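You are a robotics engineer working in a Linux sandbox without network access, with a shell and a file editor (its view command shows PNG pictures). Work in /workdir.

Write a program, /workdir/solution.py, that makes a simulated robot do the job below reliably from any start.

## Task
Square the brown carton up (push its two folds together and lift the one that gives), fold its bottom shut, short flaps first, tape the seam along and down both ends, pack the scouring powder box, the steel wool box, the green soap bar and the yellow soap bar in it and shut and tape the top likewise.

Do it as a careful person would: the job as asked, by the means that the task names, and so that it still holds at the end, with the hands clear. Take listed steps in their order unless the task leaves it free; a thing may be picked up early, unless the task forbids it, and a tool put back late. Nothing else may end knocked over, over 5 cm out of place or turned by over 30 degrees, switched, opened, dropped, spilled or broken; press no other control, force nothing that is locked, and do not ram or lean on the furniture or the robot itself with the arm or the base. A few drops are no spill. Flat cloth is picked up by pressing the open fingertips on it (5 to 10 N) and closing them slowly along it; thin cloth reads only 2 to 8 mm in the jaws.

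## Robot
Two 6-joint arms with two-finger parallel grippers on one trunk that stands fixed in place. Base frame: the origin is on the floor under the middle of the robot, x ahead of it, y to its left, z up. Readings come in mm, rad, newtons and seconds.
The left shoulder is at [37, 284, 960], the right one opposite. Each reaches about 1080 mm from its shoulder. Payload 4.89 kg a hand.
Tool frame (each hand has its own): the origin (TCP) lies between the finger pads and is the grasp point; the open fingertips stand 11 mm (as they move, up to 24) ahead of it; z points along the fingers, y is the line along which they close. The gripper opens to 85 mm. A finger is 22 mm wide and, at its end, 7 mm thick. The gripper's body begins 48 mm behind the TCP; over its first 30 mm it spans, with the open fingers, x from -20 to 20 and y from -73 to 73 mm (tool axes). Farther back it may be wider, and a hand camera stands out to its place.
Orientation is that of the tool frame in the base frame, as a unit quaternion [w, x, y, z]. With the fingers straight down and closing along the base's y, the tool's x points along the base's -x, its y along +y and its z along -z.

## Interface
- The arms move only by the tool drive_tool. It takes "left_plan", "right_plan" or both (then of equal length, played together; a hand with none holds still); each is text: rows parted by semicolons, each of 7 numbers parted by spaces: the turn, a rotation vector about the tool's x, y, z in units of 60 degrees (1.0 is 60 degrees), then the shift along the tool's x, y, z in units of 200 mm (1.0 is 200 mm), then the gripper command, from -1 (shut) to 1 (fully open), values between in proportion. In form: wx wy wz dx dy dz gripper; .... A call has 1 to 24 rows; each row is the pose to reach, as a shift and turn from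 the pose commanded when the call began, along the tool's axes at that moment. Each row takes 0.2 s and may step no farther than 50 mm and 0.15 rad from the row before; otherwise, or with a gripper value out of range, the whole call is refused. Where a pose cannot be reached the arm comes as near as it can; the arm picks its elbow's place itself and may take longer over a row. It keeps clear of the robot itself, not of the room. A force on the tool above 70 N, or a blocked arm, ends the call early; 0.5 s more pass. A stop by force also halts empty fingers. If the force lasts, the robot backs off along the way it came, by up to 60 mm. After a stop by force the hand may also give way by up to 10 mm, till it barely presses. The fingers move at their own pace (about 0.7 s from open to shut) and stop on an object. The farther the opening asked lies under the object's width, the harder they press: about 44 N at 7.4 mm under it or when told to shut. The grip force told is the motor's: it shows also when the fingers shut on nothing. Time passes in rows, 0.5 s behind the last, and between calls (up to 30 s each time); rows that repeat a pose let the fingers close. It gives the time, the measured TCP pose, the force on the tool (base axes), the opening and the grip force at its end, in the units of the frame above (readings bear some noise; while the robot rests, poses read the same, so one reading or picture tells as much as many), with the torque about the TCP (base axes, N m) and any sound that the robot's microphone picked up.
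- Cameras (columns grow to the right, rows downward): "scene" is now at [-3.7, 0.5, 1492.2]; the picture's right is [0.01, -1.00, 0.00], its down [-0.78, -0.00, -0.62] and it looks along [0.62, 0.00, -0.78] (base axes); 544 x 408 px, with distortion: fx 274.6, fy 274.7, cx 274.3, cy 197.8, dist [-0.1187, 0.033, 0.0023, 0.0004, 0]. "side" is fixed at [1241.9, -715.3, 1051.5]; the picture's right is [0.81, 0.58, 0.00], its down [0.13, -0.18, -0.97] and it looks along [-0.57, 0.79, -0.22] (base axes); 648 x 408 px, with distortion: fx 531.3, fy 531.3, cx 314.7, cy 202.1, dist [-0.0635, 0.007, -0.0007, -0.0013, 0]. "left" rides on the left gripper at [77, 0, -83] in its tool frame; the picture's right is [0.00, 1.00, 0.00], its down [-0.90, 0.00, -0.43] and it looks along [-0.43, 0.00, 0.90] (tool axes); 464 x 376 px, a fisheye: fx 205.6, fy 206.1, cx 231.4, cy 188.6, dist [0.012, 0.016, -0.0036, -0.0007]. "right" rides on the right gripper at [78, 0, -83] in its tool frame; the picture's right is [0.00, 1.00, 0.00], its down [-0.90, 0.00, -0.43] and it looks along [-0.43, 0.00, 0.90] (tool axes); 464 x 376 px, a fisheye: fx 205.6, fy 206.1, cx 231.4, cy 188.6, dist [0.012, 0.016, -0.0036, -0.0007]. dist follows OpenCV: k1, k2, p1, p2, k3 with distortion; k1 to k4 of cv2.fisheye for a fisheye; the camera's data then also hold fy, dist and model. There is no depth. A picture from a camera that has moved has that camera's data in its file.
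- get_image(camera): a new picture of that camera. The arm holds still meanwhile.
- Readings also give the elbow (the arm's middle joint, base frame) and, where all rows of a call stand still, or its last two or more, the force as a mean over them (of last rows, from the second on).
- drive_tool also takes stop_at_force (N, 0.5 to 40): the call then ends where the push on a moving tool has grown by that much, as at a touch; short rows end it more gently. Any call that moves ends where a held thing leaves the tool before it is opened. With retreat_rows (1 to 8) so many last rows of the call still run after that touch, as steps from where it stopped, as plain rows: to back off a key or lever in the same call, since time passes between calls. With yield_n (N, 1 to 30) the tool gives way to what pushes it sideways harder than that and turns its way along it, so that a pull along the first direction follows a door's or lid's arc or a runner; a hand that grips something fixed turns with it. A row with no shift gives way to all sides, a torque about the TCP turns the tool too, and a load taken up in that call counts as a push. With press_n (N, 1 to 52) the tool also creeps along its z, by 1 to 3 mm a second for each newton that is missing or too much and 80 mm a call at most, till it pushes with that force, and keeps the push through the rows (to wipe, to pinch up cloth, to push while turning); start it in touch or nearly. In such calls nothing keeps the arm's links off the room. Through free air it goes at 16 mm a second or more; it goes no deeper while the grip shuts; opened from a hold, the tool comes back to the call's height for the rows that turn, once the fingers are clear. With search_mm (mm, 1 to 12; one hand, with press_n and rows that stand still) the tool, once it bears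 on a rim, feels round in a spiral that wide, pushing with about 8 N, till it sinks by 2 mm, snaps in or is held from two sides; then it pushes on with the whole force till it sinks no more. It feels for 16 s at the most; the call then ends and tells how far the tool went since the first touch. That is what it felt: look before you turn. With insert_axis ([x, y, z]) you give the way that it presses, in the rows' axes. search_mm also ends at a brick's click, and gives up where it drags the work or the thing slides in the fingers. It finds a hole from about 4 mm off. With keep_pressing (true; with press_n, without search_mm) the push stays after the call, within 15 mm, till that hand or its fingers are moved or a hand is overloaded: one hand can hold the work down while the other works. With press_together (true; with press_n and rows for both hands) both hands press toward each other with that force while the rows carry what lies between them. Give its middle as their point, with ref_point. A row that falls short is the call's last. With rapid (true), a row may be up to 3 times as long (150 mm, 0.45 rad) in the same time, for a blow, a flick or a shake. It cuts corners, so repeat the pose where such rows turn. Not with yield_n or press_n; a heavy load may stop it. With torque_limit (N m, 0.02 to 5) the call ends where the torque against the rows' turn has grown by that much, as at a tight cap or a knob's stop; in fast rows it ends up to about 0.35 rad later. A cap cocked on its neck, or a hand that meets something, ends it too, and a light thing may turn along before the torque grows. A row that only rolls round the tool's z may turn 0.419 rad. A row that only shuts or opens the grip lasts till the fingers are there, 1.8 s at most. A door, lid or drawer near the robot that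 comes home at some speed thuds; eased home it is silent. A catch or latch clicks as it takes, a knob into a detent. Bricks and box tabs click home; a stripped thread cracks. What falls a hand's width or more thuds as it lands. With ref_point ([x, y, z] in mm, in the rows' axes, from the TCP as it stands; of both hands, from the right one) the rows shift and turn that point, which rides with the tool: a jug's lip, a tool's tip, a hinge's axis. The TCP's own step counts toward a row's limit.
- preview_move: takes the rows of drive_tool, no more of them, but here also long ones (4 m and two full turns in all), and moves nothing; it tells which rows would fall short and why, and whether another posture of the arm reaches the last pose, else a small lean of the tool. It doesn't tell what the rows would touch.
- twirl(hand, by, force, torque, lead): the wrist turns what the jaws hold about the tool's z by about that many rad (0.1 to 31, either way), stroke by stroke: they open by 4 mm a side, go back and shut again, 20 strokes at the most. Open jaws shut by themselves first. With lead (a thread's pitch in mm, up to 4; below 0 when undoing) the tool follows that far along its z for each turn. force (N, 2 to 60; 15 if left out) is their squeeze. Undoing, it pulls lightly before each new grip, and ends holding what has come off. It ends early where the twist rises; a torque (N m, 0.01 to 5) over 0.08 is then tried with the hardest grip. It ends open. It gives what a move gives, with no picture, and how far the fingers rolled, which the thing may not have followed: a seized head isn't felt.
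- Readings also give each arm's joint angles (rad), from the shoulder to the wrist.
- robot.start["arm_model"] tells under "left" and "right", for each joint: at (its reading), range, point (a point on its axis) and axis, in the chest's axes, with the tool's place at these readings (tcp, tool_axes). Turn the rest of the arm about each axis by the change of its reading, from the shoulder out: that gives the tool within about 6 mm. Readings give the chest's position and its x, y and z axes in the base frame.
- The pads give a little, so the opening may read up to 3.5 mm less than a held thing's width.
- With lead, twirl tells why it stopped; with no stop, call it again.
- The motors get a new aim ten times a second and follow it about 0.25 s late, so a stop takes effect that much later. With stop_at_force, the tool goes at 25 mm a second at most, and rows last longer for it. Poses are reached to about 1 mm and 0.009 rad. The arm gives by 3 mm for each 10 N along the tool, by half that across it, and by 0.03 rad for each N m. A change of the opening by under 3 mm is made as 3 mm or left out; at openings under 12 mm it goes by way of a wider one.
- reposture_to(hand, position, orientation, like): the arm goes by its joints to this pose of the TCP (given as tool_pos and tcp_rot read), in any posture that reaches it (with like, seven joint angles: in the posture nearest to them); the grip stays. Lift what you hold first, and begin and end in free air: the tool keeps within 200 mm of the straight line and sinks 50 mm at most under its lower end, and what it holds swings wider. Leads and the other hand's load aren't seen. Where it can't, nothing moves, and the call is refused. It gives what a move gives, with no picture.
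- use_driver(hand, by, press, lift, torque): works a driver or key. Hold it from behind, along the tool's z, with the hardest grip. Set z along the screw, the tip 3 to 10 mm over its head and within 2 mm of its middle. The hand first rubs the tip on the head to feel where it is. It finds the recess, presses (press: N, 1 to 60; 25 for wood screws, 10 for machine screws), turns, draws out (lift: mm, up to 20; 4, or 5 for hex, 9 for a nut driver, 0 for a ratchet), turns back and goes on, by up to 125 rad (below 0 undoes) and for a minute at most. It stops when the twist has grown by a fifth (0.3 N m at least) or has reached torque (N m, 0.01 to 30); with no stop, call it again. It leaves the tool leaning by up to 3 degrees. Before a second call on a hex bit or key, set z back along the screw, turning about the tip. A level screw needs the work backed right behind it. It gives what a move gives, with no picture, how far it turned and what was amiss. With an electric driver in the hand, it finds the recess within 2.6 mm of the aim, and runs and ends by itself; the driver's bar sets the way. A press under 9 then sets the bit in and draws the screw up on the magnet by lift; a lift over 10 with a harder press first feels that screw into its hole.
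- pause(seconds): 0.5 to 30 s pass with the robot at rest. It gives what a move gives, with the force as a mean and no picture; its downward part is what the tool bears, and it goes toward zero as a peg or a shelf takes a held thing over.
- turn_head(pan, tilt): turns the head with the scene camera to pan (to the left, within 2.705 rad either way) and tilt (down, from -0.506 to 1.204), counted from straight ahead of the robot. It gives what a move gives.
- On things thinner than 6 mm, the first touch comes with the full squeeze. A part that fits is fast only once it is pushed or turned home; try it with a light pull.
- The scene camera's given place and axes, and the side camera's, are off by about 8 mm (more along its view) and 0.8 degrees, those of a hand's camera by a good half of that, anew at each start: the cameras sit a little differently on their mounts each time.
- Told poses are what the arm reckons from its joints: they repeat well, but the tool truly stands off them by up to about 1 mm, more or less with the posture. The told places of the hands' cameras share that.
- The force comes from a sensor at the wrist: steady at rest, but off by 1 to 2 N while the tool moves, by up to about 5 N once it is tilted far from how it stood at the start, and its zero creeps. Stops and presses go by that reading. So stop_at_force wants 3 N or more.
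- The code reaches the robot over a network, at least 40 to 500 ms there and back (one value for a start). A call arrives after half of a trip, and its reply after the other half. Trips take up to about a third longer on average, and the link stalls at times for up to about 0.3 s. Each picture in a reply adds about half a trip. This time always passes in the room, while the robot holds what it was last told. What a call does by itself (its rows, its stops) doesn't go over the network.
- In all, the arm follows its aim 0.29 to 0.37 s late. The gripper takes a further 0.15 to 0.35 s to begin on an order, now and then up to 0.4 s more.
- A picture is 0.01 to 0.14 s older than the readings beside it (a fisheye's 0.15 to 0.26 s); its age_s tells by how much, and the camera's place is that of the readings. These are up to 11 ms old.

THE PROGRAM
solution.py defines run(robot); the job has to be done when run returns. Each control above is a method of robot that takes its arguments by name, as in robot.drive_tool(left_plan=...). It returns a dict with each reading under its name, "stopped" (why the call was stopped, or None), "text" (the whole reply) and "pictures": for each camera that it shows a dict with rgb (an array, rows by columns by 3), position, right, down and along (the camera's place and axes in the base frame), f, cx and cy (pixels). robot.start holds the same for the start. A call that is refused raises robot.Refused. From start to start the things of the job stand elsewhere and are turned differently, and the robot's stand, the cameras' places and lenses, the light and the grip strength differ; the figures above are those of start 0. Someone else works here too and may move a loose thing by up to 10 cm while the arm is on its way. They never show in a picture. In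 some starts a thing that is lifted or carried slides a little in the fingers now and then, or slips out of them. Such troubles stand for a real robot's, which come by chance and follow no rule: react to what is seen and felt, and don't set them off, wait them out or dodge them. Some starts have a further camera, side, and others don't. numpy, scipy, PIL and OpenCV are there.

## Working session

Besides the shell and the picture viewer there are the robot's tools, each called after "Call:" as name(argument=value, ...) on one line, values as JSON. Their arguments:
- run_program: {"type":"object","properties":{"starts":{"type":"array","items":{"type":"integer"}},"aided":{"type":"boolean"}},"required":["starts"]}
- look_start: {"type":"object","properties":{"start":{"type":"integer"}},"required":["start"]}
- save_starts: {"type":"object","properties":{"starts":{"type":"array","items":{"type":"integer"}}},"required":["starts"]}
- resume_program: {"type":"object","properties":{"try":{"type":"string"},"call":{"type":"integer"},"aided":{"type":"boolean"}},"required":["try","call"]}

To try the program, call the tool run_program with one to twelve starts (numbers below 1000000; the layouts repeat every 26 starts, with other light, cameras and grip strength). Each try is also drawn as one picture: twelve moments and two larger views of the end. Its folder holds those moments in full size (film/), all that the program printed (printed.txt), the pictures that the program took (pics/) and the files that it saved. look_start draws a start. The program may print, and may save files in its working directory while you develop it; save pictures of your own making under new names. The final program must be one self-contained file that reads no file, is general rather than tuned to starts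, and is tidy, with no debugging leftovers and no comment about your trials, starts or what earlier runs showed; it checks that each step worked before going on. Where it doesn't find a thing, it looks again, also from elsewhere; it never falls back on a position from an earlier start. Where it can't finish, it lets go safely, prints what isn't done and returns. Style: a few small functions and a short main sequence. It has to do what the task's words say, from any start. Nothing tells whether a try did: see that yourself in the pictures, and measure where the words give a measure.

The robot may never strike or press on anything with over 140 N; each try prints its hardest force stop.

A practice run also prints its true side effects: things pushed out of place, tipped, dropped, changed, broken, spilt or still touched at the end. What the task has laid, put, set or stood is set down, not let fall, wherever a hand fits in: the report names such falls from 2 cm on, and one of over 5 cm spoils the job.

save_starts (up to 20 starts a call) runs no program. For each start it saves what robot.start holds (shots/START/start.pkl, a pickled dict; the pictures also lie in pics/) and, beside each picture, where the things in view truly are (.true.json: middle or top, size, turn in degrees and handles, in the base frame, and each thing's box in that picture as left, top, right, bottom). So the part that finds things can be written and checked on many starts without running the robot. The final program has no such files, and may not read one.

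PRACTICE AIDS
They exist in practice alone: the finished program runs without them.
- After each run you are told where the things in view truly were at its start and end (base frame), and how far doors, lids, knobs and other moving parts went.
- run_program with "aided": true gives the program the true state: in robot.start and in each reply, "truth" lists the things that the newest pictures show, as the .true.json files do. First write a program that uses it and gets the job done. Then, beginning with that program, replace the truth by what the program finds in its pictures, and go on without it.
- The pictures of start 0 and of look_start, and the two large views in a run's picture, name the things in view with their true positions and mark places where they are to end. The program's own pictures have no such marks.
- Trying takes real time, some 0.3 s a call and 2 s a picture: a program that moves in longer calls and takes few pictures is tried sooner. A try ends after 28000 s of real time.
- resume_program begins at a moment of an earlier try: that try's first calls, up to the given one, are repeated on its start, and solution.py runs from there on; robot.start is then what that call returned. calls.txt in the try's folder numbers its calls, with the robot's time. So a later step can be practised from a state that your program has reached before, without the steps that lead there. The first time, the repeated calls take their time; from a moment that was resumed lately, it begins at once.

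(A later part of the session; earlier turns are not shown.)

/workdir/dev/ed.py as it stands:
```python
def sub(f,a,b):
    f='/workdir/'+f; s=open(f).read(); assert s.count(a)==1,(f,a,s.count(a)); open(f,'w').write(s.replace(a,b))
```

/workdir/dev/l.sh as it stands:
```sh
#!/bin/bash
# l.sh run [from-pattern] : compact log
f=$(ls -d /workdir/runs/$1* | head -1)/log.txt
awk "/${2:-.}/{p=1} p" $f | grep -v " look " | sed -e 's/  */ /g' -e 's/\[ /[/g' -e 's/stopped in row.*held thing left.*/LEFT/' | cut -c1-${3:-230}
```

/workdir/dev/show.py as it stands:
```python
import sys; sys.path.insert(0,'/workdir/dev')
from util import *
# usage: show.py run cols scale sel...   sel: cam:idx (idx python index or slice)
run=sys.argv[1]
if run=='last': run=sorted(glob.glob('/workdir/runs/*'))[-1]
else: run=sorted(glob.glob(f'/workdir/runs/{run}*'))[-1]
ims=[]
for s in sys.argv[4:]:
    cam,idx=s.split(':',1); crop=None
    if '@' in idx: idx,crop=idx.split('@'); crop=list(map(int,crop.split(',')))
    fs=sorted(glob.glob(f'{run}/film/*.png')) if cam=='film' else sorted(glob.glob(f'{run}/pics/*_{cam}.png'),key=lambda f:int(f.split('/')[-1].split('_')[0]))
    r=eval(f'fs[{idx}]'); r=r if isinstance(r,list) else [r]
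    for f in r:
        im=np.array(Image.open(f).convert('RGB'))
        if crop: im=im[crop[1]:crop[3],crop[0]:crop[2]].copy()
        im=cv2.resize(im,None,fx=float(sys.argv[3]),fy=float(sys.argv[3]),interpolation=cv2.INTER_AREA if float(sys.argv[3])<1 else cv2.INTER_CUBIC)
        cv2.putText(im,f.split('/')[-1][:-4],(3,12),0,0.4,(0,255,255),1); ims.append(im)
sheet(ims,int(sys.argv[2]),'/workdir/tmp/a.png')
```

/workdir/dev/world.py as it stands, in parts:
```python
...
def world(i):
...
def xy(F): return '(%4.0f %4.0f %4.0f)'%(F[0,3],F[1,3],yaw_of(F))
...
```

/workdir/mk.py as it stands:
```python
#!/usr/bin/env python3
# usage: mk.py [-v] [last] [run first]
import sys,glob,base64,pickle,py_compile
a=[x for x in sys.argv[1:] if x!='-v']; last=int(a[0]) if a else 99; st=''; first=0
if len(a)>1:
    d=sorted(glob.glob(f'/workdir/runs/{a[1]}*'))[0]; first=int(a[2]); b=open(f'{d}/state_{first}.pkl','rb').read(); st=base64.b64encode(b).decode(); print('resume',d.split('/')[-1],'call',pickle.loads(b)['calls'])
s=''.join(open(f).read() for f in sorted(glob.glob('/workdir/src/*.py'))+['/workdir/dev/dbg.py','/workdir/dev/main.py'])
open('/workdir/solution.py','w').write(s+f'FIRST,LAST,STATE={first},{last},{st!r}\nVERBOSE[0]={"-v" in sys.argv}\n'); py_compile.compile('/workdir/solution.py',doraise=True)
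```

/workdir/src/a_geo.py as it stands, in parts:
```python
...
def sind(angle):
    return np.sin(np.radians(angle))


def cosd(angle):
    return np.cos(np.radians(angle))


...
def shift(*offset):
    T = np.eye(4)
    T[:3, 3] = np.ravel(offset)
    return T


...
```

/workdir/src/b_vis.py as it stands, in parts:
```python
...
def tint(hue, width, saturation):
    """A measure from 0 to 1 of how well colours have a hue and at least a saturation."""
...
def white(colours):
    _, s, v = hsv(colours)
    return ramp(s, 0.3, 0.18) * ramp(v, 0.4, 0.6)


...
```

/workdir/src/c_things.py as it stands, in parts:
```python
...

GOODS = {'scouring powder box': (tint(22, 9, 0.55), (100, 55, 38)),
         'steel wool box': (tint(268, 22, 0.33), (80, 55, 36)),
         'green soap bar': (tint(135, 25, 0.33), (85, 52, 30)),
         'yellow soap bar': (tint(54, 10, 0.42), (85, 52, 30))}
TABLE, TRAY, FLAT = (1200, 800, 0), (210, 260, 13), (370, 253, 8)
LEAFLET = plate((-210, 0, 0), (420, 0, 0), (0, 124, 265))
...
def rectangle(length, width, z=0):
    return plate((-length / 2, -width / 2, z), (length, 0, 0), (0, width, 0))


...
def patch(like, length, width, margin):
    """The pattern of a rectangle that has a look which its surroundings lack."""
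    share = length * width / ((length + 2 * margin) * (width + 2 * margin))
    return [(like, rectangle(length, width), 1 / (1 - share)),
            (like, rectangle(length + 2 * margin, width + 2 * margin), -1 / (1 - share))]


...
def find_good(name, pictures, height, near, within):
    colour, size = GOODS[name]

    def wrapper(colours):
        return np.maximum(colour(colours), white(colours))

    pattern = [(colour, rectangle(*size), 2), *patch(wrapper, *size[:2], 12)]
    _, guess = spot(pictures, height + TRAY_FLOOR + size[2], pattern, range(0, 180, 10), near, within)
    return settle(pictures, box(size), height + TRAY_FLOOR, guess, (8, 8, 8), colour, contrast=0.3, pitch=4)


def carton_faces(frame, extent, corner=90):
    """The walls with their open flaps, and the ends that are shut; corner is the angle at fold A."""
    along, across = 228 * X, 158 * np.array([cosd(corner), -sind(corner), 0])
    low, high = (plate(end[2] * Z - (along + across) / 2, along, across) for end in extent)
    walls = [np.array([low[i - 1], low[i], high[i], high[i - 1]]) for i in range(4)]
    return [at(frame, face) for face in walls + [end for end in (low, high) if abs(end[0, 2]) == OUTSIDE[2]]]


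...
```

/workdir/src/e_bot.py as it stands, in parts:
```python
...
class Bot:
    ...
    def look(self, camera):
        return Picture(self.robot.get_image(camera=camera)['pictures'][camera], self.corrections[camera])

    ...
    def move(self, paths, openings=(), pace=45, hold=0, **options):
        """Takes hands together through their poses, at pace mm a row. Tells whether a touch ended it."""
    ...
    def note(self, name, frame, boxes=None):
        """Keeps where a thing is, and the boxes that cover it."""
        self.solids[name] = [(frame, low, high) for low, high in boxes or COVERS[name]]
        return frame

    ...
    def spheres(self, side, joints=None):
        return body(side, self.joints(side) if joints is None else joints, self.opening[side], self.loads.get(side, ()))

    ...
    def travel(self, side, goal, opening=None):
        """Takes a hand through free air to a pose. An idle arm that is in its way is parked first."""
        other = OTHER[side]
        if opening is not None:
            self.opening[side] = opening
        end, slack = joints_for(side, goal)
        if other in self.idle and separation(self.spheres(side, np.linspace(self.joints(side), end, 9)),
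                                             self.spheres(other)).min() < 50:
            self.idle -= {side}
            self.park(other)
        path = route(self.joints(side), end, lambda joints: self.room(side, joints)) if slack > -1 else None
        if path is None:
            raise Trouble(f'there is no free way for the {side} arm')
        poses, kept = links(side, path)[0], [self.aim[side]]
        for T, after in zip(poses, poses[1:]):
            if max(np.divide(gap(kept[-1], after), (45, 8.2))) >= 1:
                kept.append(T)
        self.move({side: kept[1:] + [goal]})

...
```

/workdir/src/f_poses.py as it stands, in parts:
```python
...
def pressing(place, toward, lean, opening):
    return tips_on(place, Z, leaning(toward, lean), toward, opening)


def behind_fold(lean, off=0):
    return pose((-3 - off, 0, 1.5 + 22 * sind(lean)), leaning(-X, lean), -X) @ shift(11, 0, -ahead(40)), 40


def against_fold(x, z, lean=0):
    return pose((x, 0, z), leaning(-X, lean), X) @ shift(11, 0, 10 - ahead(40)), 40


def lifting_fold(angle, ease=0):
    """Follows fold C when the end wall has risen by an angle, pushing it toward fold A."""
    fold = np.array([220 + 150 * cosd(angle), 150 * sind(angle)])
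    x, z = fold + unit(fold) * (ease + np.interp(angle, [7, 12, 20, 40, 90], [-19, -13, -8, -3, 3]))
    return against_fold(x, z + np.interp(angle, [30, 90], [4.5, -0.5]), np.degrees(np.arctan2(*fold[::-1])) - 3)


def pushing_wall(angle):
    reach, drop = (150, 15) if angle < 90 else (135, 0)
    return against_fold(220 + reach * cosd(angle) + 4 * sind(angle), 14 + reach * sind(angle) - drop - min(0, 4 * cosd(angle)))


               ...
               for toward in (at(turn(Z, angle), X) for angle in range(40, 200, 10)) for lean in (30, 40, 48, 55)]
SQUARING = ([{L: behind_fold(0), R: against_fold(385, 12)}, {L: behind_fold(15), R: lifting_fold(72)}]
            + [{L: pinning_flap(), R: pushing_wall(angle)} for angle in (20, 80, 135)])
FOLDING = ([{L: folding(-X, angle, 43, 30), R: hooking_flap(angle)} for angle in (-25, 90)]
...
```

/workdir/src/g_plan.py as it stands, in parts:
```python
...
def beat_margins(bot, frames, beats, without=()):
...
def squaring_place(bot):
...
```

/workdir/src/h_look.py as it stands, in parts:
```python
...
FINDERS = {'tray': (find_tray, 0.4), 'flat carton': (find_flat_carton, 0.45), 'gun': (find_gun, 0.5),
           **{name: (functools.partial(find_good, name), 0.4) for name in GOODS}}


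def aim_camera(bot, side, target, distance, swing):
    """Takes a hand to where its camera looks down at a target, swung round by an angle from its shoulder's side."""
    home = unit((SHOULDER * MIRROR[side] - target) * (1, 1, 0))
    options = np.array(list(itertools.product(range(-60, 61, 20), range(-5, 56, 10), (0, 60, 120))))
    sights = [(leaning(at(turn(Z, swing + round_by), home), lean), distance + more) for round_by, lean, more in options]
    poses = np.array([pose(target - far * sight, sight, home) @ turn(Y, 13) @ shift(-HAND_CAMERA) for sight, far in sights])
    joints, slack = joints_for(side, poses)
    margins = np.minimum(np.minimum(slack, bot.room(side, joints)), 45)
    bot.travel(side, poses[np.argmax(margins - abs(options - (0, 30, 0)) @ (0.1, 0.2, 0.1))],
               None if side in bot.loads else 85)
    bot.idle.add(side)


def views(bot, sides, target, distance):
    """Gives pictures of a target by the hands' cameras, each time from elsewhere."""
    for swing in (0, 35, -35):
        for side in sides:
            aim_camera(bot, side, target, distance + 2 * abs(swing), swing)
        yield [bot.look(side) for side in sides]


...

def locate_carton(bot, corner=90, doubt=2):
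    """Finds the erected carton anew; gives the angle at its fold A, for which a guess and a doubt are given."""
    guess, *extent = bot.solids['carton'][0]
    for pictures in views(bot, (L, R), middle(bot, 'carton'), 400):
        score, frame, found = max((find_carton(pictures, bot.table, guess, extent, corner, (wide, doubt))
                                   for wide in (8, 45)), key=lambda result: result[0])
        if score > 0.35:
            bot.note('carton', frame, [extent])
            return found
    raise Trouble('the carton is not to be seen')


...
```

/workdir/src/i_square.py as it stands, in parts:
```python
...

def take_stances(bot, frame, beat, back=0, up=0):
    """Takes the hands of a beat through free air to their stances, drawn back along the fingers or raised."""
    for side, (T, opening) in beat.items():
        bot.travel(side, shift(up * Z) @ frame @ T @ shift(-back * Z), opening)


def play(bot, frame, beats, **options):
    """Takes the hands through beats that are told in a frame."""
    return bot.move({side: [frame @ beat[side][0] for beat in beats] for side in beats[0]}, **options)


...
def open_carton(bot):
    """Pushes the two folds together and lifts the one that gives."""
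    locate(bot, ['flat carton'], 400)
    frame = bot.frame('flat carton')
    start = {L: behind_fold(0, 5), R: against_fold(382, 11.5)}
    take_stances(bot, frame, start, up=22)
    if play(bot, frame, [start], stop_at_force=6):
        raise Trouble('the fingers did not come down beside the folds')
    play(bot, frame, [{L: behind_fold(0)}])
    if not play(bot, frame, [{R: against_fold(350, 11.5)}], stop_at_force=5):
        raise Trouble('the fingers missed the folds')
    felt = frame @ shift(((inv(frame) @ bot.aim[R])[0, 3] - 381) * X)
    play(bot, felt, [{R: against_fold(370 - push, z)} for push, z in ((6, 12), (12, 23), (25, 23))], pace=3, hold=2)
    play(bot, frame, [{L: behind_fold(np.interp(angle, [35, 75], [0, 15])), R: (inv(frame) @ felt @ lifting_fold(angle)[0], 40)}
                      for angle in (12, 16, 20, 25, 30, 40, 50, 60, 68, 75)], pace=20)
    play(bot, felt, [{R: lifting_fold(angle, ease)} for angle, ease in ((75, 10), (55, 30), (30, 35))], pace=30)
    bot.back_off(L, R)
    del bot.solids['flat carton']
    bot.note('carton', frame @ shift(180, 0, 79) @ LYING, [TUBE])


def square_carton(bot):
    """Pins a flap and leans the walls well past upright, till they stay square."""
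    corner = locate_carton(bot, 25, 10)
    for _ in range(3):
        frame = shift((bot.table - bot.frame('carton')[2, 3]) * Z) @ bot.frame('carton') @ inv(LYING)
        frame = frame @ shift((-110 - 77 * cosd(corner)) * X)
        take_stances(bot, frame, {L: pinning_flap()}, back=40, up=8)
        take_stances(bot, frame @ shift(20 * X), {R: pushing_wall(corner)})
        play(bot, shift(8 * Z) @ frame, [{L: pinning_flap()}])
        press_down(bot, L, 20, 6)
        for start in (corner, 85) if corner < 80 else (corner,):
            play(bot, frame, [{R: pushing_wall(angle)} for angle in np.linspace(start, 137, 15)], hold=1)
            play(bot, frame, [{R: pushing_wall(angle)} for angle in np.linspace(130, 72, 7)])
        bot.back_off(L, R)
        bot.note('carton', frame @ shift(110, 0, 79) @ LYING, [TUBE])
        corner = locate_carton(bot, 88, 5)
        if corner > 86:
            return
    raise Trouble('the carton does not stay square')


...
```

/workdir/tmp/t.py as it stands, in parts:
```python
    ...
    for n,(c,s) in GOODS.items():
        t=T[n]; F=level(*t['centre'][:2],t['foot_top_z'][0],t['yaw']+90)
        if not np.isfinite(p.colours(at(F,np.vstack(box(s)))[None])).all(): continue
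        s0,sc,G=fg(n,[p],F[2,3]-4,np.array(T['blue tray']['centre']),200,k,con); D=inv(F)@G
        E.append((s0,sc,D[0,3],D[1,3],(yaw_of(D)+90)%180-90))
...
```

```bash
cd /workdir && sed -i "s/np.array(T\['blue tray'\]\['centre'\])/F[:3,3]+(30,30,0)/; s/t=T\[n\]; F/t=T.get(n) or dict(centre=(0,0,0),foot_top_z=(0,),yaw=0); F/" tmp/t.py && python3 tmp/t.py
```

```text
   5 green soap bar [ 1.33  0.73 -8.25 -1.3  -1.28]
   6 steel wool box [ 1.15  0.46 -8.59  2.94 -1.8 ]
   6 green soap bar [ 1.47  0.5   8.75  1.84 -4.08]
   6 yellow soap bar [  1.09   0.69 -10.08   4.26  -0.08]
   7 green soap bar [ 1.49  0.66 -0.96 -1.26 -4.99]
   8 scouring powder box [ 0.95  0.59 -4.88 -4.85  1.69]
   8 yellow soap bar [ 1.27  0.72 -4.64 -2.23 -0.36]
   9 scouring powder box [  0.92   0.49 -85.59   2.35  -6.59]
   9 steel wool box [  1.46   0.44 -45.33  -0.22  -0.48]
   10 scouring powder box [  0.8    0.51 -87.23  -1.57  -7.77]
   10 steel wool box [  1.38   0.41 -23.38  -6.61   7.43]
   10 yellow soap bar [  0.6    0.43 134.3    2.95 -14.73]
   11 scouring powder box [ 0.68  0.7  -3.36  5.52  0.4 ]
   11 green soap bar [ 1.44  0.7  -5.5   1.84 -0.83]
   11 yellow soap bar [ 0.98  0.73 -6.26  2.63  0.26]
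   12 yellow soap bar [ 1.06  0.63 -5.52 -2.65  2.93]
   13 green soap bar [ 1.31  0.66 -4.07  4.82 -2.23]
   14 scouring powder box [ 0.7   0.66 -7.54  1.01  0.06]
   14 green soap bar [ 1.34  0.68 -9.49 -2.8  -1.27]
   14 yellow soap bar [ 1.1   0.69 -8.67 -4.    3.11]
   15 scouring powder box [ 0.71  0.69 -5.32  2.72  0.01]
   15 yellow soap bar [ 1.18  0.72 -5.38  1.   -1.45]
   16 scouring powder box [ 0.89  0.84 -3.7   3.47  0.35]
   16 yellow soap bar [ 1.3   0.74 -5.82  0.28  1.  ]
   18 scouring powder box [  0.8    0.56 -97.17   0.25  -5.93]
   18 steel wool box [  1.46   0.53 -51.22   5.73  -2.26]
   18 yellow soap bar [ 0.75  0.75 -6.65  2.19  1.11]
   19 scouring powder box [  0.71   0.38 -99.62   0.31   1.07]
   19 steel wool box [ 1.44  0.65  5.58 -3.09 -1.37]
   20 scouring powder box [  0.64   0.56 -10.6   -0.49   2.28]
   20 steel wool box [ 0.97  0.34  3.85 -5.93  1.66]
   21 scouring powder box [ 0.7   0.63 -5.06  1.66 -0.89]
   23 yellow soap bar [1.   0.57 2.56 4.48 0.1 ]
   25 scouring powder box [  0.75   0.55 -13.44  -3.96  -0.65]
   25 steel wool box [  1.36   0.32  -5.82   5.4  -70.57]
1 0.3 97 min [0.6  0.32] med abs [1.12 0.69 3.36 1.57 0.83] p90 [ 1.54  0.76 10.29  4.1   3.24]
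   5 green soap bar [ 1.51  0.73 -8.25 -1.3  -1.28]
   6 steel wool box [ 1.24  0.46 -8.59  2.94 -1.8 ]
   6 green soap bar [ 1.57  0.5   8.75  1.84 -4.08]
   6 yellow soap bar [  1.27   0.69 -10.08   4.26  -0.08]
   7 green soap bar [ 1.69  0.66 -0.96 -1.26 -4.99]
   8 scouring powder box [ 1.23  0.6  -4.63 -4.87  0.88]
   8 yellow soap bar [ 1.47  0.72 -4.64 -2.23 -0.36]
   9 scouring powder box [  1.07   0.49 -85.59   2.35  -6.59]
   9 steel wool box [  1.76   0.44 -45.33  -0.22  -0.48]
   10 scouring powder box [  0.95   0.51 -87.23  -1.57  -7.77]
   10 steel wool box [  1.65   0.42 -24.28  -6.53   7.75]
   10 yellow soap bar [  0.6    0.43 134.3    2.95 -14.73]
   11 scouring powder box [ 0.75  0.7  -3.36  5.52  0.4 ]
   11 green soap bar [ 1.66  0.7  -5.5   1.84 -0.83]
   11 yellow soap bar [ 1.16  0.73 -6.26  2.63  0.26]
   12 yellow soap bar [ 1.3   0.63 -5.52 -2.65  2.93]
   13 green soap bar [ 1.52  0.66 -4.07  4.82 -2.23]
   14 scouring powder box [ 0.99  0.66 -7.54  1.01  0.06]
   14 green soap bar [ 1.56  0.68 -9.49 -2.8  -1.27]
   14 yellow soap bar [ 1.32  0.69 -8.67 -4.    3.11]
   15 scouring powder box [ 0.77  0.69 -5.32  2.72  0.01]
   15 yellow soap bar [ 1.39  0.72 -5.38  1.   -1.45]
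   16 scouring powder box [ 1.04  0.84 -3.7   3.47  0.35]
   16 yellow soap bar [ 1.56  0.74 -5.82  0.28  1.  ]
   18 scouring powder box [  0.95   0.56 -97.17   0.25  -5.93]
   18 steel wool box [  1.72   0.53 -51.22   5.73  -2.26]
   18 yellow soap bar [ 0.83  0.75 -6.65  2.19  1.11]
   19 scouring powder box [  0.81   0.38 -99.62   0.31   1.07]
   19 steel wool box [ 1.69  0.65  5.58 -3.09 -1.37]
   20 scouring powder box [  0.74   0.56 -10.6   -0.49   2.28]
   20 steel wool box [ 1.09  0.34  3.85 -5.93  1.66]
   21 scouring powder box [ 0.71  0.63 -5.06  1.66 -0.89]
   23 yellow soap bar [1.21 0.57 2.56 4.48 0.1 ]
   25 scouring powder box [  0.96   0.55 -12.22  -4.31  -1.11]
   25 steel wool box [  1.53   0.32  -5.82   5.4  -70.57]
   25 yellow soap bar [ 1.2   0.55  2.54 -5.71  1.71]
0.8 0.3 97 min [0.6  0.32] med abs [1.32 0.69 3.36 1.57 0.87] p90 [ 1.73  0.76 10.29  4.28  3.  ]
   5 green soap bar [ 1.51  0.81 -9.95 -0.8  -0.84]
   6 scouring powder box [ 0.95  0.62  1.08  5.03 -1.22]
   6 steel wool box [ 1.24  0.5  -8.91  2.85 -2.66]
   6 green soap bar [ 1.57  0.54 32.83  4.48 -6.65]
   6 yellow soap bar [ 1.27  0.8  -9.58  6.9  -4.09]
   8 scouring powder box [ 1.23  0.69 -4.11 -3.   -0.57]
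   8 yellow soap bar [ 1.47  0.81 -5.04 -1.99  3.97]
   9 scouring powder box [  1.07   0.51 -83.89   1.62  -6.61]
   9 steel wool box [  1.76   0.61 -50.52   0.41  -1.07]
   10 scouring powder box [  0.95   0.52 -86.06  -1.25  -6.75]
   10 yellow soap bar [  0.6    0.43 134.1    2.82 -15.06]
   11 scouring powder box [ 0.75  0.79 -3.47  5.21  0.33]
   11 green soap bar [ 1.66  0.75 -5.58  2.46 -0.62]
   11 yellow soap bar [ 1.16  0.85 -6.71  2.22 -0.59]
   12 yellow soap bar [ 1.3   0.78 -7.13 -0.82  0.7 ]
   13 green soap bar [ 1.52  0.8  -3.8   4.79  0.08]
   14 green soap bar [ 1.56  0.81 -8.55 -2.44 -1.95]
   14 yellow soap bar [ 1.32  0.79 -9.36 -3.33  3.13]
   15 scouring powder box [ 0.77  0.78 -4.37  3.05  0.4 ]
   15 yellow soap bar [ 1.39  0.81 -6.1  -0.07 -0.42]
   16 scouring powder box [ 1.04  0.89 -4.09  3.53  0.06]
   16 green soap bar [ 1.49  0.75 -5.22  1.12  1.02]
   16 yellow soap bar [ 1.56  0.87 -5.59  0.31  0.99]
   18 scouring powder box [  0.95   0.59 -96.93   0.56  -7.47]
   18 yellow soap bar [ 0.83  0.82 -6.08  2.33  1.81]
   19 scouring powder box [  0.81   0.43 -76.65   1.16   0.36]
   20 scouring powder box [  0.74   0.66 -10.17  -0.18   2.02]
   20 steel wool box [ 1.09  0.44  1.16 -4.96  1.01]
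   21 scouring powder box [ 0.71  0.79 -5.44  1.85  0.14]
   21 yellow soap bar [ 1.28  0.79 -4.75 -2.85  1.33]
   23 yellow soap bar [1.21 0.7  1.72 4.77 0.37]
   25 scouring powder box [  0.96   0.64 -10.61  -7.41  -3.28]
   25 steel wool box [  1.53   0.55   8.49  -7.41 -56.68]
   25 yellow soap bar [ 1.2   0.7   2.05 -5.56  1.99]
0.8 0.7 97 min [0.6  0.43] med abs [1.32 0.79 3.28 1.45 0.7 ] p90 [1.73 0.85 9.73 4.29 2.85]
```

```bash
cd /workdir && cat > tmp/e.py <<'E'
import sys; sys.path.insert(0,'/workdir/dev')
from ed import sub
sub('src/c_things.py',"""GOODS = {'scouring powder box': (tint(22, 9, 0.55), (100, 55, 38)),
         'steel wool box': (tint(268, 22, 0.33), (80, 55, 36)),
         'green soap bar': (tint(135, 25, 0.33), (85, 52, 30)),
         'yellow soap bar': (tint(54, 10, 0.42), (85, 52, 30))}
""","""GOODS = {'scouring powder box': ((22, 9, 0.44), (100, 55, 38)),
         'steel wool box': ((268, 22, 0.26), (80, 55, 36)),
         'green soap bar': ((135, 25, 0.26), (85, 52, 30)),
         'yellow soap bar': ((54, 10, 0.34), (85, 52, 30))}
""")
sub('src/c_things.py',"""    colour, size = GOODS[name]

    def wrapper(colours):
        return np.maximum(colour(colours), white(colours))

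    pattern = [(colour, rectangle(*size), 2), *patch(wrapper, *size[:2], 12)]
""","""    (hue, width, saturation), size = GOODS[name]

    def wrapper(colours):
        return np.maximum(tint(hue, width, 0.6 * saturation)(colours), white(colours))

    pattern = [(tint(hue, width, saturation), rectangle(*size), 2), *patch(wrapper, *size[:2], 12)]
""")
sub('src/c_things.py',"(8, 8, 8), colour, contrast=0.3, pitch=4)","(8, 8, 8), wrapper, contrast=0.7, pitch=4)")
sub('src/h_look.py',"(functools.partial(find_good, name), 0.4)","(functools.partial(find_good, name), 0.6)")
sub('src/h_look.py',"""        for side in sides:
            aim_camera(bot, side, target, distance + 2 * abs(swing), swing)
        yield [bot.look(side) for side in sides]
""","""        yield [look_at(bot, side, target, distance + 2 * abs(swing), swing) for side in sides]
""")
sub('src/h_look.py','''def aim_camera(bot, side, target, distance, swing):
    """Takes a hand to where its camera looks down at a target, swung round by an angle from its shoulder's side."""''',
'''def look_at(bot, side, target, distance, swing):
    """A picture of a target by a hand's camera, swung round by an angle from its shoulder's side."""''')
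sub('src/h_look.py',"""    bot.idle.add(side)

""","""    bot.idle.add(side)
    return bot.look(side)

""")
sub('src/h_look.py','''def locate_carton(bot, corner=90, doubt=2):
    """Finds the erected carton anew; gives the angle at its fold A, for which a guess and a doubt are given."""''',
'''def locate_carton(bot, corners=(90,), doubt=2):
    """Finds the erected carton anew; gives the angle at its fold A, for which guesses and a doubt are given."""''')
sub('src/h_look.py',"""for wide in (8, 45)), key=lambda result: result[0])
        if score > 0.35:""","""for wide in (8, 45) for corner in corners), key=lambda result: result[0])
        if score > 0.52:""")
sub('src/e_bot.py',"self.spheres(other)).min() < 50","self.spheres(other)).min() < 30")
sub('src/f_poses.py',"""    reach, drop = (150, 15) if angle < 90 else (135, 0)
    return against_fold(220 + reach * cosd(angle) + 4 * sind(angle), 14 + reach * sind(angle) - drop - min(0, 4 * cosd(angle)))
""","""    reach, rise = (150, -4) if angle < 90 else (135, 14 - 4 * cosd(angle))
    return against_fold(220 + reach * cosd(angle) + 4 * sind(angle), reach * sind(angle) + rise,
                        np.interp(angle, [35, 70], [-25, 0]))
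""")
sub('src/i_square.py',"locate_carton(bot, 25, 10)","locate_carton(bot, (25, 85), 12)")
sub('src/i_square.py',"locate_carton(bot, 88, 5)","locate_carton(bot, (25, 85), 12)")
E
python3 tmp/e.py; ./mk.py 9 041 4
```

```text
resume 041_start0 call 53
```

Call:
resume_program(try="041_start0", call=53, aided=true)

```text
start 0: the program ran to its end; ended at 202 s after 36 calls; force stops 0; side effects: none; picture: runs/042_start0/film.png
truly, at the start (base frame, mm): brown carton middle [721.0, -1.0, 740.0], turned -21.0 degrees; scouring powder box middle [392.0, 129.0, 761.0], turned -12.0 degrees; brown carton inside top [705.0, -42.0, 816.0], turned -21.0 degrees; steel wool box middle [490.0, 111.0, 760.0], turned -8.0 degrees; green soap bar middle [368.0, 8.0, 757.0], turned -9.0 degrees; yellow soap bar middle [467.0, -11.0, 757.0], turned -14.0 degrees; brown carton back bottom flap middle [829.0, -137.0, 749.0], turned to 0.0 degrees (shut 90.0, open 0.0); blue tray middle [429.0, 59.0, 744.0], turned -11.0 degrees; brown carton front bottom flap middle [689.0, -84.0, 740.0], turned to 0.0 degrees (shut 90.0, open 0.0); brown carton right bottom flap middle [863.0, -146.0, 742.0], turned to -0.0 degrees (shut 90.0, open 0.0); brown carton left bottom flap middle [658.0, -67.0, 746.0], turned to 0.0 degrees (shut 90.0, open 0.0); checked towel middle [518.0, 438.0, 763.0], its own corners [[431.0, 485.0, 739.0], [526.0, 427.0, 739.0], [617.0, 388.0, 739.0], [498.0, 525.0, 739.0]], 23% lying open; brown carton left top flap middle [719.0, 91.0, 746.0], turned to 0.0 degrees (shut 90.0, open 0.0); brown carton left wall middle [688.0, 12.0, 746.0], turned to 2.0 degrees (shut 90.0, open 0.0); brown carton front top flap middle [753.0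, 82.0, 740.0], turned to 0.0 degrees (shut 90.0, open 0.0); brown carton back wall middle [861.0, -55.0, 749.0], turned to 178.0 degrees (shut 90.0, open 0.0)
truly, at the end (base frame, mm): scouring powder box middle [392.0, 129.0, 761.0], turned -12.0 degrees; brown carton inside top [684.0, 63.0, 820.0], turned -52.0 degrees; steel wool box middle [490.0, 111.0, 760.0], turned -8.0 degrees; green soap bar middle [368.0, 8.0, 757.0], turned -9.0 degrees; yellow soap bar middle [467.0, -11.0, 757.0], turned -14.0 degrees; brown carton left bottom flap middle [632.0, 71.0, 765.0], turned to -0.7 degrees (shut 90.0, open 0.0); brown carton front bottom flap middle [653.0, 39.0, 741.0], turned to 1.5 degrees (shut 90.0, open 0.0); brown carton back bottom flap middle [739.0, -77.0, 785.0], turned to 0.5 degrees (shut 90.0, open 0.0); brown carton left wall middle [699.0, 122.0, 770.0], turned to 15.9 degrees (shut 90.0, open 0.0); brown carton right bottom flap middle [767.0, -104.0, 761.0], turned to 0.4 degrees (shut 90.0, open 0.0); brown carton back wall middle [809.0, -23.0, 791.0], turned to 164.1 degrees (shut 90.0, open 0.0); blue tray middle [429.0, 59.0, 744.0], turned -11.0 degrees; brown carton right wall middle [834.0, -52.0, 767.0], turned to 15.9 degrees (shut 90.0, open 0.0); brown carton left top flap middle [765.0, 175.0, 776.0], turned to -1.2 degrees (shut 90.0, open 0.0); brown carton front top flap middle [793.0, 147.0, 753.0], turned to 1.3 degrees (shut 90.0, open 0.0); brown carton back top flap middle [879.0, 32.0, 797.0], turned to -0.9 degrees (shut 90.0, open 0.0)
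truly, parts that move: brown carton back bottom flap turns from 90 (shut) to 0 (open) degrees: 0 at the start, 0 to 0.5 on the way, 0.5 at the end; brown carton front bottom flap turns from 90 (shut) to 0 (open) degrees: 0 at the start, 0 to 1.5 on the way, 1.5 at the end; brown carton right bottom flap turns from 90 (shut) to 0 (open) degrees: -0 at the start, -0 to 0.4 on the way, 0.4 at the end; brown carton left bottom flap turns from 90 (shut) to 0 (open) degrees: 0 at the start, -0.7 to 0.8 on the way, -0.7 at the end; brown carton left top flap turns from 90 (shut) to 0 (open) degrees: 0 at the start, -1.2 to 0 on the way, -1.2 at the end; brown carton left wall turns from 90 (shut) to 0 (open) degrees: 2 at the start, 2 to 78.3 on the way, 15.9 at the end; brown carton front top flap turns from 90 (shut) to 0 (open) degrees: 0 at the start, 0 to 1.3 on the way, 1.3 at the end; brown carton back wall turns from 90 (shut) to 0 (open) degrees: 178 at the start, 101.8 to 178 on the way, 164.1 at the end
FAILED step 4 square the carton up call 89 there is no free way for the right arm bot.travel(side, shift(up * Z) @ frame @ T @ shift(-back * Z), opening)
```

```bash
cd /workdir && dev/l.sh 042 "STEP" 200
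```

```text
STEP 4 square the carton up call 53 t=108
#54 t=112 | l8 [689 -12 1115] F[0.2 0.8 -0.1] w85 
#56 t=116 | r14 [599 -135 1071] F[-0.3 -0.2 0.3] w85 
 carton 0.68 [750.5 -48.7 768.6] corner 22.7 23.7 e [-0.5 4.3 -3.1] 
 carton 0.51 [754.3 -53.6 778.2] corner 30.5 23.7 e [3.3 -0.6 6.5] 
 carton 0.68 [751. -48.3 768.3] corner 22.5 23.7 e [0. 4.7 -3.4] 
 carton 0.44 [742.3 -16.4 810.9] corner 67.1 23.7 e [-8.7 36.6 39.2] 
#58 t=120 | r8 [470 -419 1091] F[-0.4 0.1 0.4] w85 
#59 t=125 | l10 [589 -70 802] F[-0.7 0.4 0.4] w40 
#60 t=129 | r18 [869 -226 797] F[-0.6 0.1 -0.2] w40 
#61 t=130 | l1 [612 -55 773] F[-0.7 0.5 1.3] w40 
#62 t=132 | l1 [611 -55 762] F[-0.2 0.8 1.2] w40 touch 
#63 t=133 | l1 [611 -56 762] F[-1.8 3.4 12.3] w40 
#64 t=136 | l- [611 -56 762] F[-1.6 3. 11.9] w40 | r16 [725 -10 858] F[-0.2 -0.3 -0.2] w40 
#65 t=138 | l- [611 -56 762] F[-2.1 3.6 12.7] w40 | r7 [806 -132 889] F[-0.3 -0.2 0.4] w40 
#66 t=142 | l- [611 -56 762] F[-1.4 2.7 12.2] w40 | r16 [725 -10 858] F[-0.2 -0.2 -0.1] w40 
#67 t=144 | l- [611 -56 762] F[-2. 2.8 13.2] w40 | r7 [806 -132 889] F[-0.4 0. -0.3] w40 
#68 t=145 | l2 [578 -77 800] F[0.1 0.6 -0.1] w40 | r2 [806 -132 948] F[-0.2 -0.1 -0.8] w40 
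#69 t=150 | l10 [606 80 1097] F[0.2 0.8 -0.1] w85 
#71 t=154 | r13 [567 -84 1070] F[-0.2 0.1 -0.2] w85 
 carton 0.38 [690.4 12.7 792.1] corner 43.1 8.4 e [-82.6 56.7 39.6] 
 carton 0.46 [733.5 26. 816.3] corner 98.3 8.4 e [-39.5 70. 63.8] 
 carton 0.71 [775.8 -40.7 748.1] corner 7.2 8.4 e [2.8 3.3 -4.4] 
 carton 0.47 [733.9 25.3 816.4] corner 98.0 8.4 e [-39.1 69.3 63.9] 
#73 t=159 | r9 [470 -419 1090] F[-0.3 0. 0.4] w85 
#74 t=164 | l10 [611 -49 803] F[-0.3 0.8 -0.6] w40 
#75 t=168 | r18 [886 -228 759] F[0. 0.1 0.1] w40 
#76 t=169 | l1 [634 -35 773] F[-0.4 0.5 -0.1] w40 
#77 t=170 | l1 [633 -35 773] F[-0.5 0.1 1. ] w40 touch 
#78 t=171 | l1 [634 -36 772] F[-0.3 1.3 9.5] w40 
#79 t=174 | r16 [750 4 858] F[-0.2 -0.3 -0.1] w40 
#80 t=177 | r7 [824 -123 889] F[-0.5 -0.1 -0.2] w40 
#81 t=180 | r16 [750 4 858] F[-0.2 -0.3 -0.1] w40 
#82 t=182 | r7 [824 -123 888] F[-0.2 0. -0.1] w40 
#83 t=184 | l2 [599 -56 811] F[0.3 0.7 -0.7] w40 | r2 [824 -123 948] F[0. -0.1 -1. ] w40 
#84 t=189 | l11 [671 64 1115] F[-0.2 0.1 -0.5] w85 
#86 t=192 | r13 [592 -70 1071] F[-0.2 0.4 0. ] w85 
 carton 0.64 [771.2 32.3 758.6] corner 15.0 15.9 e [4.7 -2.7 -9.9] 
 carton 0.41 [747.1 56.9 811.5] corner 68.1 15.9 e [-19.4 21.9 43. ] 
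 carton 0.66 [772.8 34.2 763.6] corner 18.8 15.9 e [6.3 -0.8 -4.9] 
 carton 0.42 [755.5 62.1 805.9] corner 59.0 15.9 e [-11. 27.1 37.4] 
#88 t=197 | r9 [470 -420 1090] F[-0.3 0.2 0.1] w85 
#89 t=202 | l10 [612 3 804] F[0. 1.1 0.6] w40 
FAILED step 4 square the carton up call 89 there is no free way for the right arm bot.travel(side, shift(up * Z) @ frame @ T @ shift(-back * Z), opening)
```

```bash
cd /workdir && ls runs/042*/film; cat > dev/x4.py <<'E'
def run(robot):
    for c in ('side','right','left'): r=robot.get_image(camera=c)
    for t in r['truth']:
        if 'wall' in t['name']: print(t)
E
cp dev/x4.py solution.py
```

```text
00_0s.png
01_16s.png
02_42s.png
03_56s.png
04_69s.png
05_87s.png
06_101s.png
07_120s.png
08_136s.png
09_154s.png
10_189s.png
11_202s.png
```

Call:
resume_program(try="042_start0", call=63, aided=true)

```text
start 0: the program ran to its end; ended at 133 s after 3 calls; force stops 0; side effects: none; picture: runs/043_start0/film.png
truly, at the start (base frame, mm): brown carton middle [721.0, -1.0, 740.0], turned -21.0 degrees; scouring powder box middle [392.0, 129.0, 761.0], turned -12.0 degrees; brown carton inside top [705.0, -42.0, 816.0], turned -21.0 degrees; steel wool box middle [490.0, 111.0, 760.0], turned -8.0 degrees; green soap bar middle [368.0, 8.0, 757.0], turned -9.0 degrees; yellow soap bar middle [467.0, -11.0, 757.0], turned -14.0 degrees; brown carton back bottom flap middle [829.0, -137.0, 749.0], turned to 0.0 degrees (shut 90.0, open 0.0); blue tray middle [429.0, 59.0, 744.0], turned -11.0 degrees; brown carton front bottom flap middle [689.0, -84.0, 740.0], turned to 0.0 degrees (shut 90.0, open 0.0); brown carton right bottom flap middle [863.0, -146.0, 742.0], turned to -0.0 degrees (shut 90.0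, open 0.0); brown carton left bottom flap middle [658.0, -67.0, 746.0], turned to 0.0 degrees (shut 90.0, open 0.0); checked towel middle [518.0, 438.0, 763.0], its own corners [[431.0, 485.0, 739.0], [526.0, 427.0, 739.0], [617.0, 388.0, 739.0], [498.0, 525.0, 739.0]], 23% lying open; brown carton left top flap middle [719.0, 91.0, 746.0], turned to 0.0 degrees (shut 90.0, open 0.0); brown carton left wall middle [688.0, 12.0, 746.0], turned to 2.0 degrees (shut 90.0, open 0.0); brown carton front top flap middle [753.0, 82.0, 740.0], turned to 0.0 degrees (shut 90.0, open 0.0); brown carton back wall middle [861.0, -55.0, 749.0], turned to 178.0 degrees (shut 90.0, open 0.0)
truly, at the end (base frame, mm): brown carton middle [735.0, 20.0, 740.0], turned -59.0 degrees; scouring powder box middle [392.0, 129.0, 761.0], turned -12.0 degrees; brown carton inside top [697.0, -3.0, 816.0], turned -59.0 degrees; steel wool box middle [490.0, 111.0, 760.0], turned -8.0 degrees; green soap bar middle [368.0, 8.0, 757.0], turned -9.0 degrees; yellow soap bar middle [467.0, -11.0, 757.0], turned -14.0 degrees; brown carton front bottom flap middle [659.0, -26.0, 740.0], turned to -0.0 degrees (shut 90.0, open 0.0); brown carton left bottom flap middle [644.0, 7.0, 754.0], turned to 0.6 degrees (shut 90.0, open 0.0); brown carton right wall middle [830.0, -139.0, 751.0], turned to 8.4 degrees (shut 90.0, open 0.0); brown carton right bottom flap middle [757.0, -182.0, 751.0], turned to -0.0 degrees (shut 90.0, open 0.0); brown carton back wall middle [811.0, -108.0, 765.0], turned to 171.6 degrees (shut 90.0, open 0.0); brown carton right top flap middle [903.0, -95.0, 750.0], turned to 0.0 degrees (shut 90.0, open 0.0); brown carton left wall middle [716.0, 51.0, 754.0], turned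 to 8.4 degrees (shut 90.0, open 0.0); brown carton back bottom flap middle [735.0, -153.0, 765.0], turned to 0.1 degrees (shut 90.0, open 0.0); brown carton back top flap middle [887.0, -62.0, 765.0], turned to 0.0 degrees (shut 90.0, open 0.0); blue tray middle [429.0, 59.0, 744.0], turned -11.0 degrees
truly, parts that move: brown carton back bottom flap turns from 90 (shut) to 0 (open) degrees: 0 at the start, 0 to 0.1 on the way, 0.1 at the end; brown carton front bottom flap turns from 90 (shut) to 0 (open) degrees: 0 at the start, 0 to 0.8 on the way, -0 at the end; brown carton right bottom flap turns from 90 (shut) to 0 (open) degrees: -0 at the start, -0 to -0 on the way, -0 at the end; brown carton left bottom flap turns from 90 (shut) to 0 (open) degrees: 0 at the start, 0 to 0.8 on the way, 0.6 at the end; brown carton left top flap turns from 90 (shut) to 0 (open) degrees: 0 at the start, 0 to 0 on the way, 0 at the end; brown carton left wall turns from 90 (shut) to 0 (open) degrees: 2 at the start, 2 to 23.7 on the way, 8.4 at the end; brown carton front top flap turns from 90 (shut) to 0 (open) degrees: 0 at the start, 0 to 1.2 on the way, 1.2 at the end; brown carton back wall turns from 90 (shut) to 0 (open) degrees: 178 at the start, 156.3 to 178 on the way, 171.6 at the end
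{'name': 'brown carton right wall', 'centre': [830.0, -139.0, 751.0], 'moves': 'turns', 'axis': [-0.86, -0.51, 0.0], 'pivot': [791.0, -75.0, 741.0], 'now': 8.4, 'shut_open': [90.0, 0.0]}
{'name': 'brown carton back wall', 'centre': [811.0, -108.0, 765.0], 'moves': 'turns', 'axis': [-0.86, -0.51, 0.0], 'pivot': [868.0, -202.0, 763.0], 'now': 171.6, 'shut_open': [90.0, 0.0]}
{'name': 'brown carton left wall', 'centre': [716.0, 51.0, 754.0], 'moves': 'turns', 'axis': [-0.86, -0.51, 0.0], 'pivot': [755.0, -13.0, 764.0], 'now': 8.4, 'shut_open': [90.0, 0.0]}
```

```bash
cd /workdir && python3 dev/show.py 043 3 1.1 side:-1 right:-1 left:-1
```

```text
(no output)
```

View /workdir/tmp/a.png

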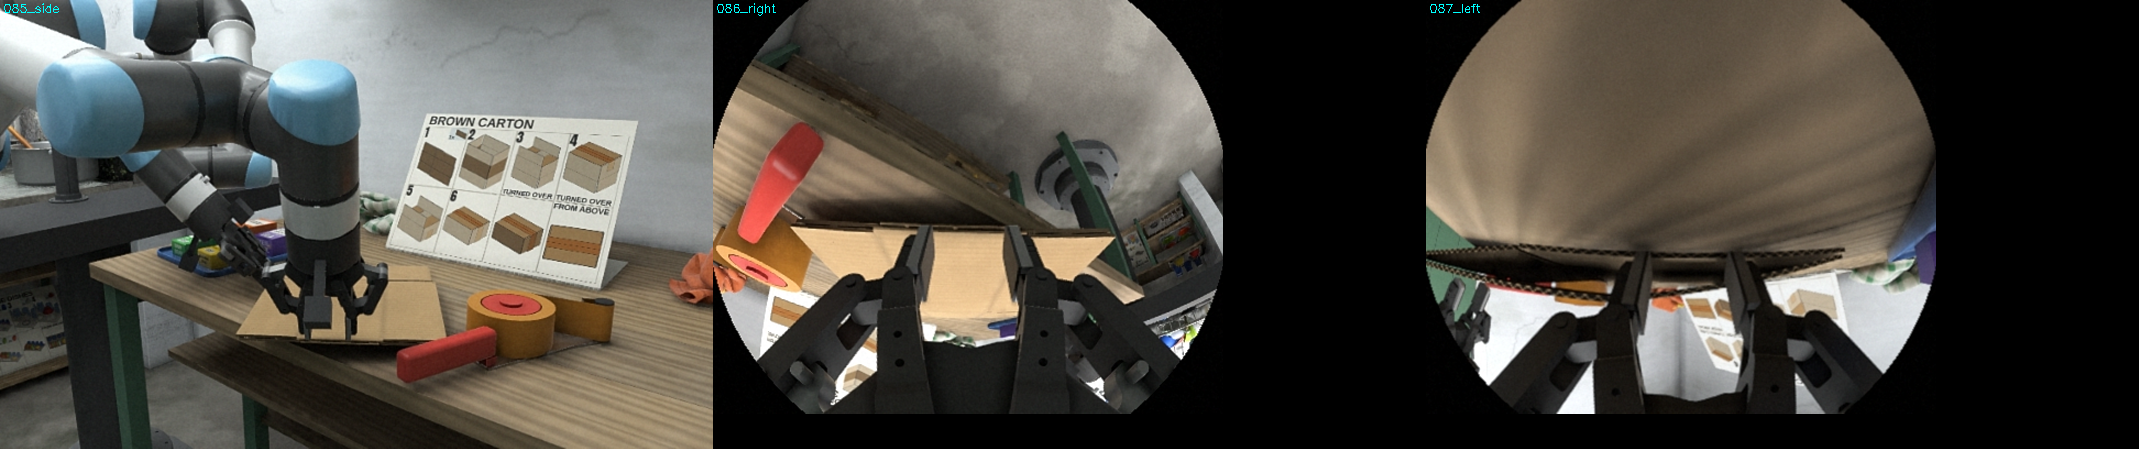

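```bash
cd /workdir && cat > tmp/t.py <<'E'
exec(open('/workdir/dev/world.py').read())
def pinning_flap(): return pressing((160, -111, 4), -Y, 42, 40)
SQUARING = ([{L: behind_fold(0), R: against_fold(385, 12)}, {L: behind_fold(30), R: lifting_fold(88)}]
            + [{L: pinning_flap(), R: pushing_wall(angle)} for angle in (25, 80, 135)])
for i in range(26):
    bot,w=world(i)
    F=squaring_place(bot); m=np.array(beat_margins(bot,F[None],SQUARING,['flat carton']))[:,0]
    print(i,xy(w['flat']),xy(F),m.round().astype(int))
E
python3 tmp/t.py
```

```text
0 ( 620   40  -21) ( 658   88  -68) [ 50  78 274  27  68 154   9 101 178   9  86 134   9  71  87]
1 ( 704  -85  -42) ( 828  -65 -112) [ 16 106 274  25  83 154   5 122 193   5 106 134   5  87  87]
2 ( 581   34    1) ( 680   82  -71) [ 46  83 274  22  67 154   9 104 187   9  86 134   9  69  87]
3 ( 690  -81  -49) ( 774  -88 -118) [ 22  93 274  29  93 154   9 113 193   9 114 134   9  96  87]
4 ( 645  -14  -30) ( 692   -9  -86) [ 45 110 274  16  88 154   7 121 193   7 105 134   7  89  87]
5 ( 577   48   -9) ( 629   89  -57) [ 23  64 274  30  68 154   8  80 130   8  80 134   8  70  87]
6 ( 600  -22   -1) ( 714   92  -76) [ 59  76 274  31  61 154   9 101 193   9  84 134   9  65  87]
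7 ( 583  -44   -6) ( 636   94  -58) [ 28  64 274  31  67 154   9  80 132   9  80 134   9  69  87]
8 ( 600  114   -8) ( 629  162  -52) [ 63  62 274  29  45 154  16  33  86  16  59 134  16  48  87]
9 ( 892  -92 -119) ( 797  -79 -107) [ 22  64 274   3  89 154  15  79 193  15 109 134  15  92  87]
10 ( 688  -51  -82) ( 690  -46  -89) [ 41  34 274  10  95 154  20  39 185  20 110 134  20  96  87]
11 ( 609   64    2) ( 701  135  -71) [ 59  85 274  30  50 154  10  99 193  10  75 134  10  54  87]
12 ( 575  163   -9) ( 628  170  -52) [ 61  60 274  32  44 154  17  29  79  17  57 134  17  46  87]
13 ( 582   -5   18) ( 629  134  -55) [ 33  62 274  30  55 154   9  57 114   9  69 134   9  57  87]
14 ( 576  -88   28) ( 635   58  -67) [ 58  65 274  33  79 154   9  97 159   9  92 134   9  81  87]
15 ( 599  154  -15) ( 657  207  -61) [ 61  70 274  33  32 154  11  65 156  11  55 134  11  36  87]
16 ( 597  -76  -36) ( 761  -64 -118) [ 29 108 274  30  92 154  10 112 193  10 114 134  10  95  87]
17 ( 570   86   -6) ( 655  135  -60) [ 56  69 274  32  54 154  10  74 140  10  71 134  10  57  87]
18 ( 899  -65 -116) ( 831  -43 -107) [ 23  54 274   2  79 154  16  55 193  16 103 134  16  84  87]
19 ( 765  -60  -67) ( 810  -10 -100) [ 37  57 274   5  74 154  17  62 193  17 100 134  17  79  87]
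20 ( 780  -95  -64) ( 827  -63 -108) [ 18  65 274   2  83 154  16  85 193  16 106 134  16  88  87]
21 ( 603 -147   14) ( 675   -6  -82) [ 50 107 274  25  88 154   6 119 184   6 104 134   6  90  87]
22 ( 652  -84  -28) ( 714  -78 -100) [ 32  78 274  22  98 154  14 109 193  14 114 134  14 100  87]
23 ( 561  -57   14) ( 642  121  -66) [ 60  70 274  33  64 154  10  95 181  10  81 134  10  66  87]
24 ( 716   -4  -54) ( 803  -61 -115) [ 27  97 274  28  86 154   9 118 193   9 109 134   9  90  87]
25 ( 837  -68  -84) ( 829  -64 -105) [ 16  64 274   3  82 154   9  80 193   9 105 134   9  87  87]
```

```bash
cd /workdir && cat > tmp/e.py <<'E'
import sys; sys.path.insert(0,'/workdir/dev')
from ed import sub
sub('src/f_poses.py',"""def pinning_flap():
    return pressing((110, -106, 4), -Y, 42, 40)""","""def pinning_flap(y=-110, z=4):
    return pressing((150, y, z), -Y, 42, 40)""")
sub('src/f_poses.py',"{L: behind_fold(15), R: lifting_fold(72)}","{L: behind_fold(27), R: lifting_fold(86)}")
sub('src/f_poses.py',"for angle in (20, 80, 135)","for angle in (30, 80, 135)")
sub('src/i_square.py',"""    play(bot, frame, [{L: behind_fold(np.interp(angle, [35, 75], [0, 15])), R: (inv(frame) @ felt @ lifting_fold(angle)[0], 40)}
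                      for angle in (12, 16, 20, 25, 30, 40, 50, 60, 68, 75)], pace=20)
    play(bot, felt, [{R: lifting_fold(angle, ease)} for angle, ease in ((75, 10), (55, 30), (30, 35))], pace=30)
""","""    angles = (12, 16, 20, 25, 30, 40, 50, 60, 70, 78, 86)
    bot.move({L: [frame @ behind_fold(np.interp(angle, [40, 82], [0, 27]))[0] for angle in angles],
              R: [felt @ lifting_fold(angle)[0] for angle in angles]}, pace=20)
    play(bot, felt, [{R: lifting_fold(angle, ease)} for angle, ease in ((78, 8), (58, 25), (35, 35))], pace=30)
""")
sub('src/i_square.py',"""        take_stances(bot, frame, {L: pinning_flap()}, back=40, up=8)
        take_stances(bot, frame @ shift(20 * X), {R: pushing_wall(corner)})
        play(bot, shift(8 * Z) @ frame, [{L: pinning_flap()}])
""","""        take_stances(bot, frame, {L: pinning_flap(-160, 25)})
        take_stances(bot, frame @ shift(25 * X), {R: pushing_wall(corner)})
        play(bot, frame, [{L: pinning_flap(y, 10)} for y in (-145, -110)], pace=15)
""")
sub('src/i_square.py',"""def take_stances(bot, frame, beat, back=0, up=0):
    \"\"\"Takes the hands of a beat through free air to their stances, drawn back along the fingers or raised.\"\"\"
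    for side, (T, opening) in beat.items():
        bot.travel(side, shift(up * Z) @ frame @ T @ shift(-back * Z), opening)""","""def take_stances(bot, frame, beat, up=0):
    \"\"\"Takes the hands of a beat through free air to their stances, or to places above them.\"\"\"
    for side, (T, opening) in beat.items():
        bot.travel(side, shift(up * Z) @ frame @ T, opening)""")
s=open('src/i_square.py').read().replace("(25, 85), 12","(30, 85), 12"); open('src/i_square.py','w').write(s)
sub('src/h_look.py',"""            bot.note('carton', frame, [extent])
""","""            corners_of = np.vstack(carton_faces(np.eye(4), extent, found))
            bot.note('carton', frame, [extent, (corners_of.min(0), corners_of.max(0))])
""")
s=open('src/h_look.py').read().replace("corners_of","outline"); open('src/h_look.py','w').write(s)
E
python3 tmp/e.py; ./mk.py
```

```text
(no output)
```

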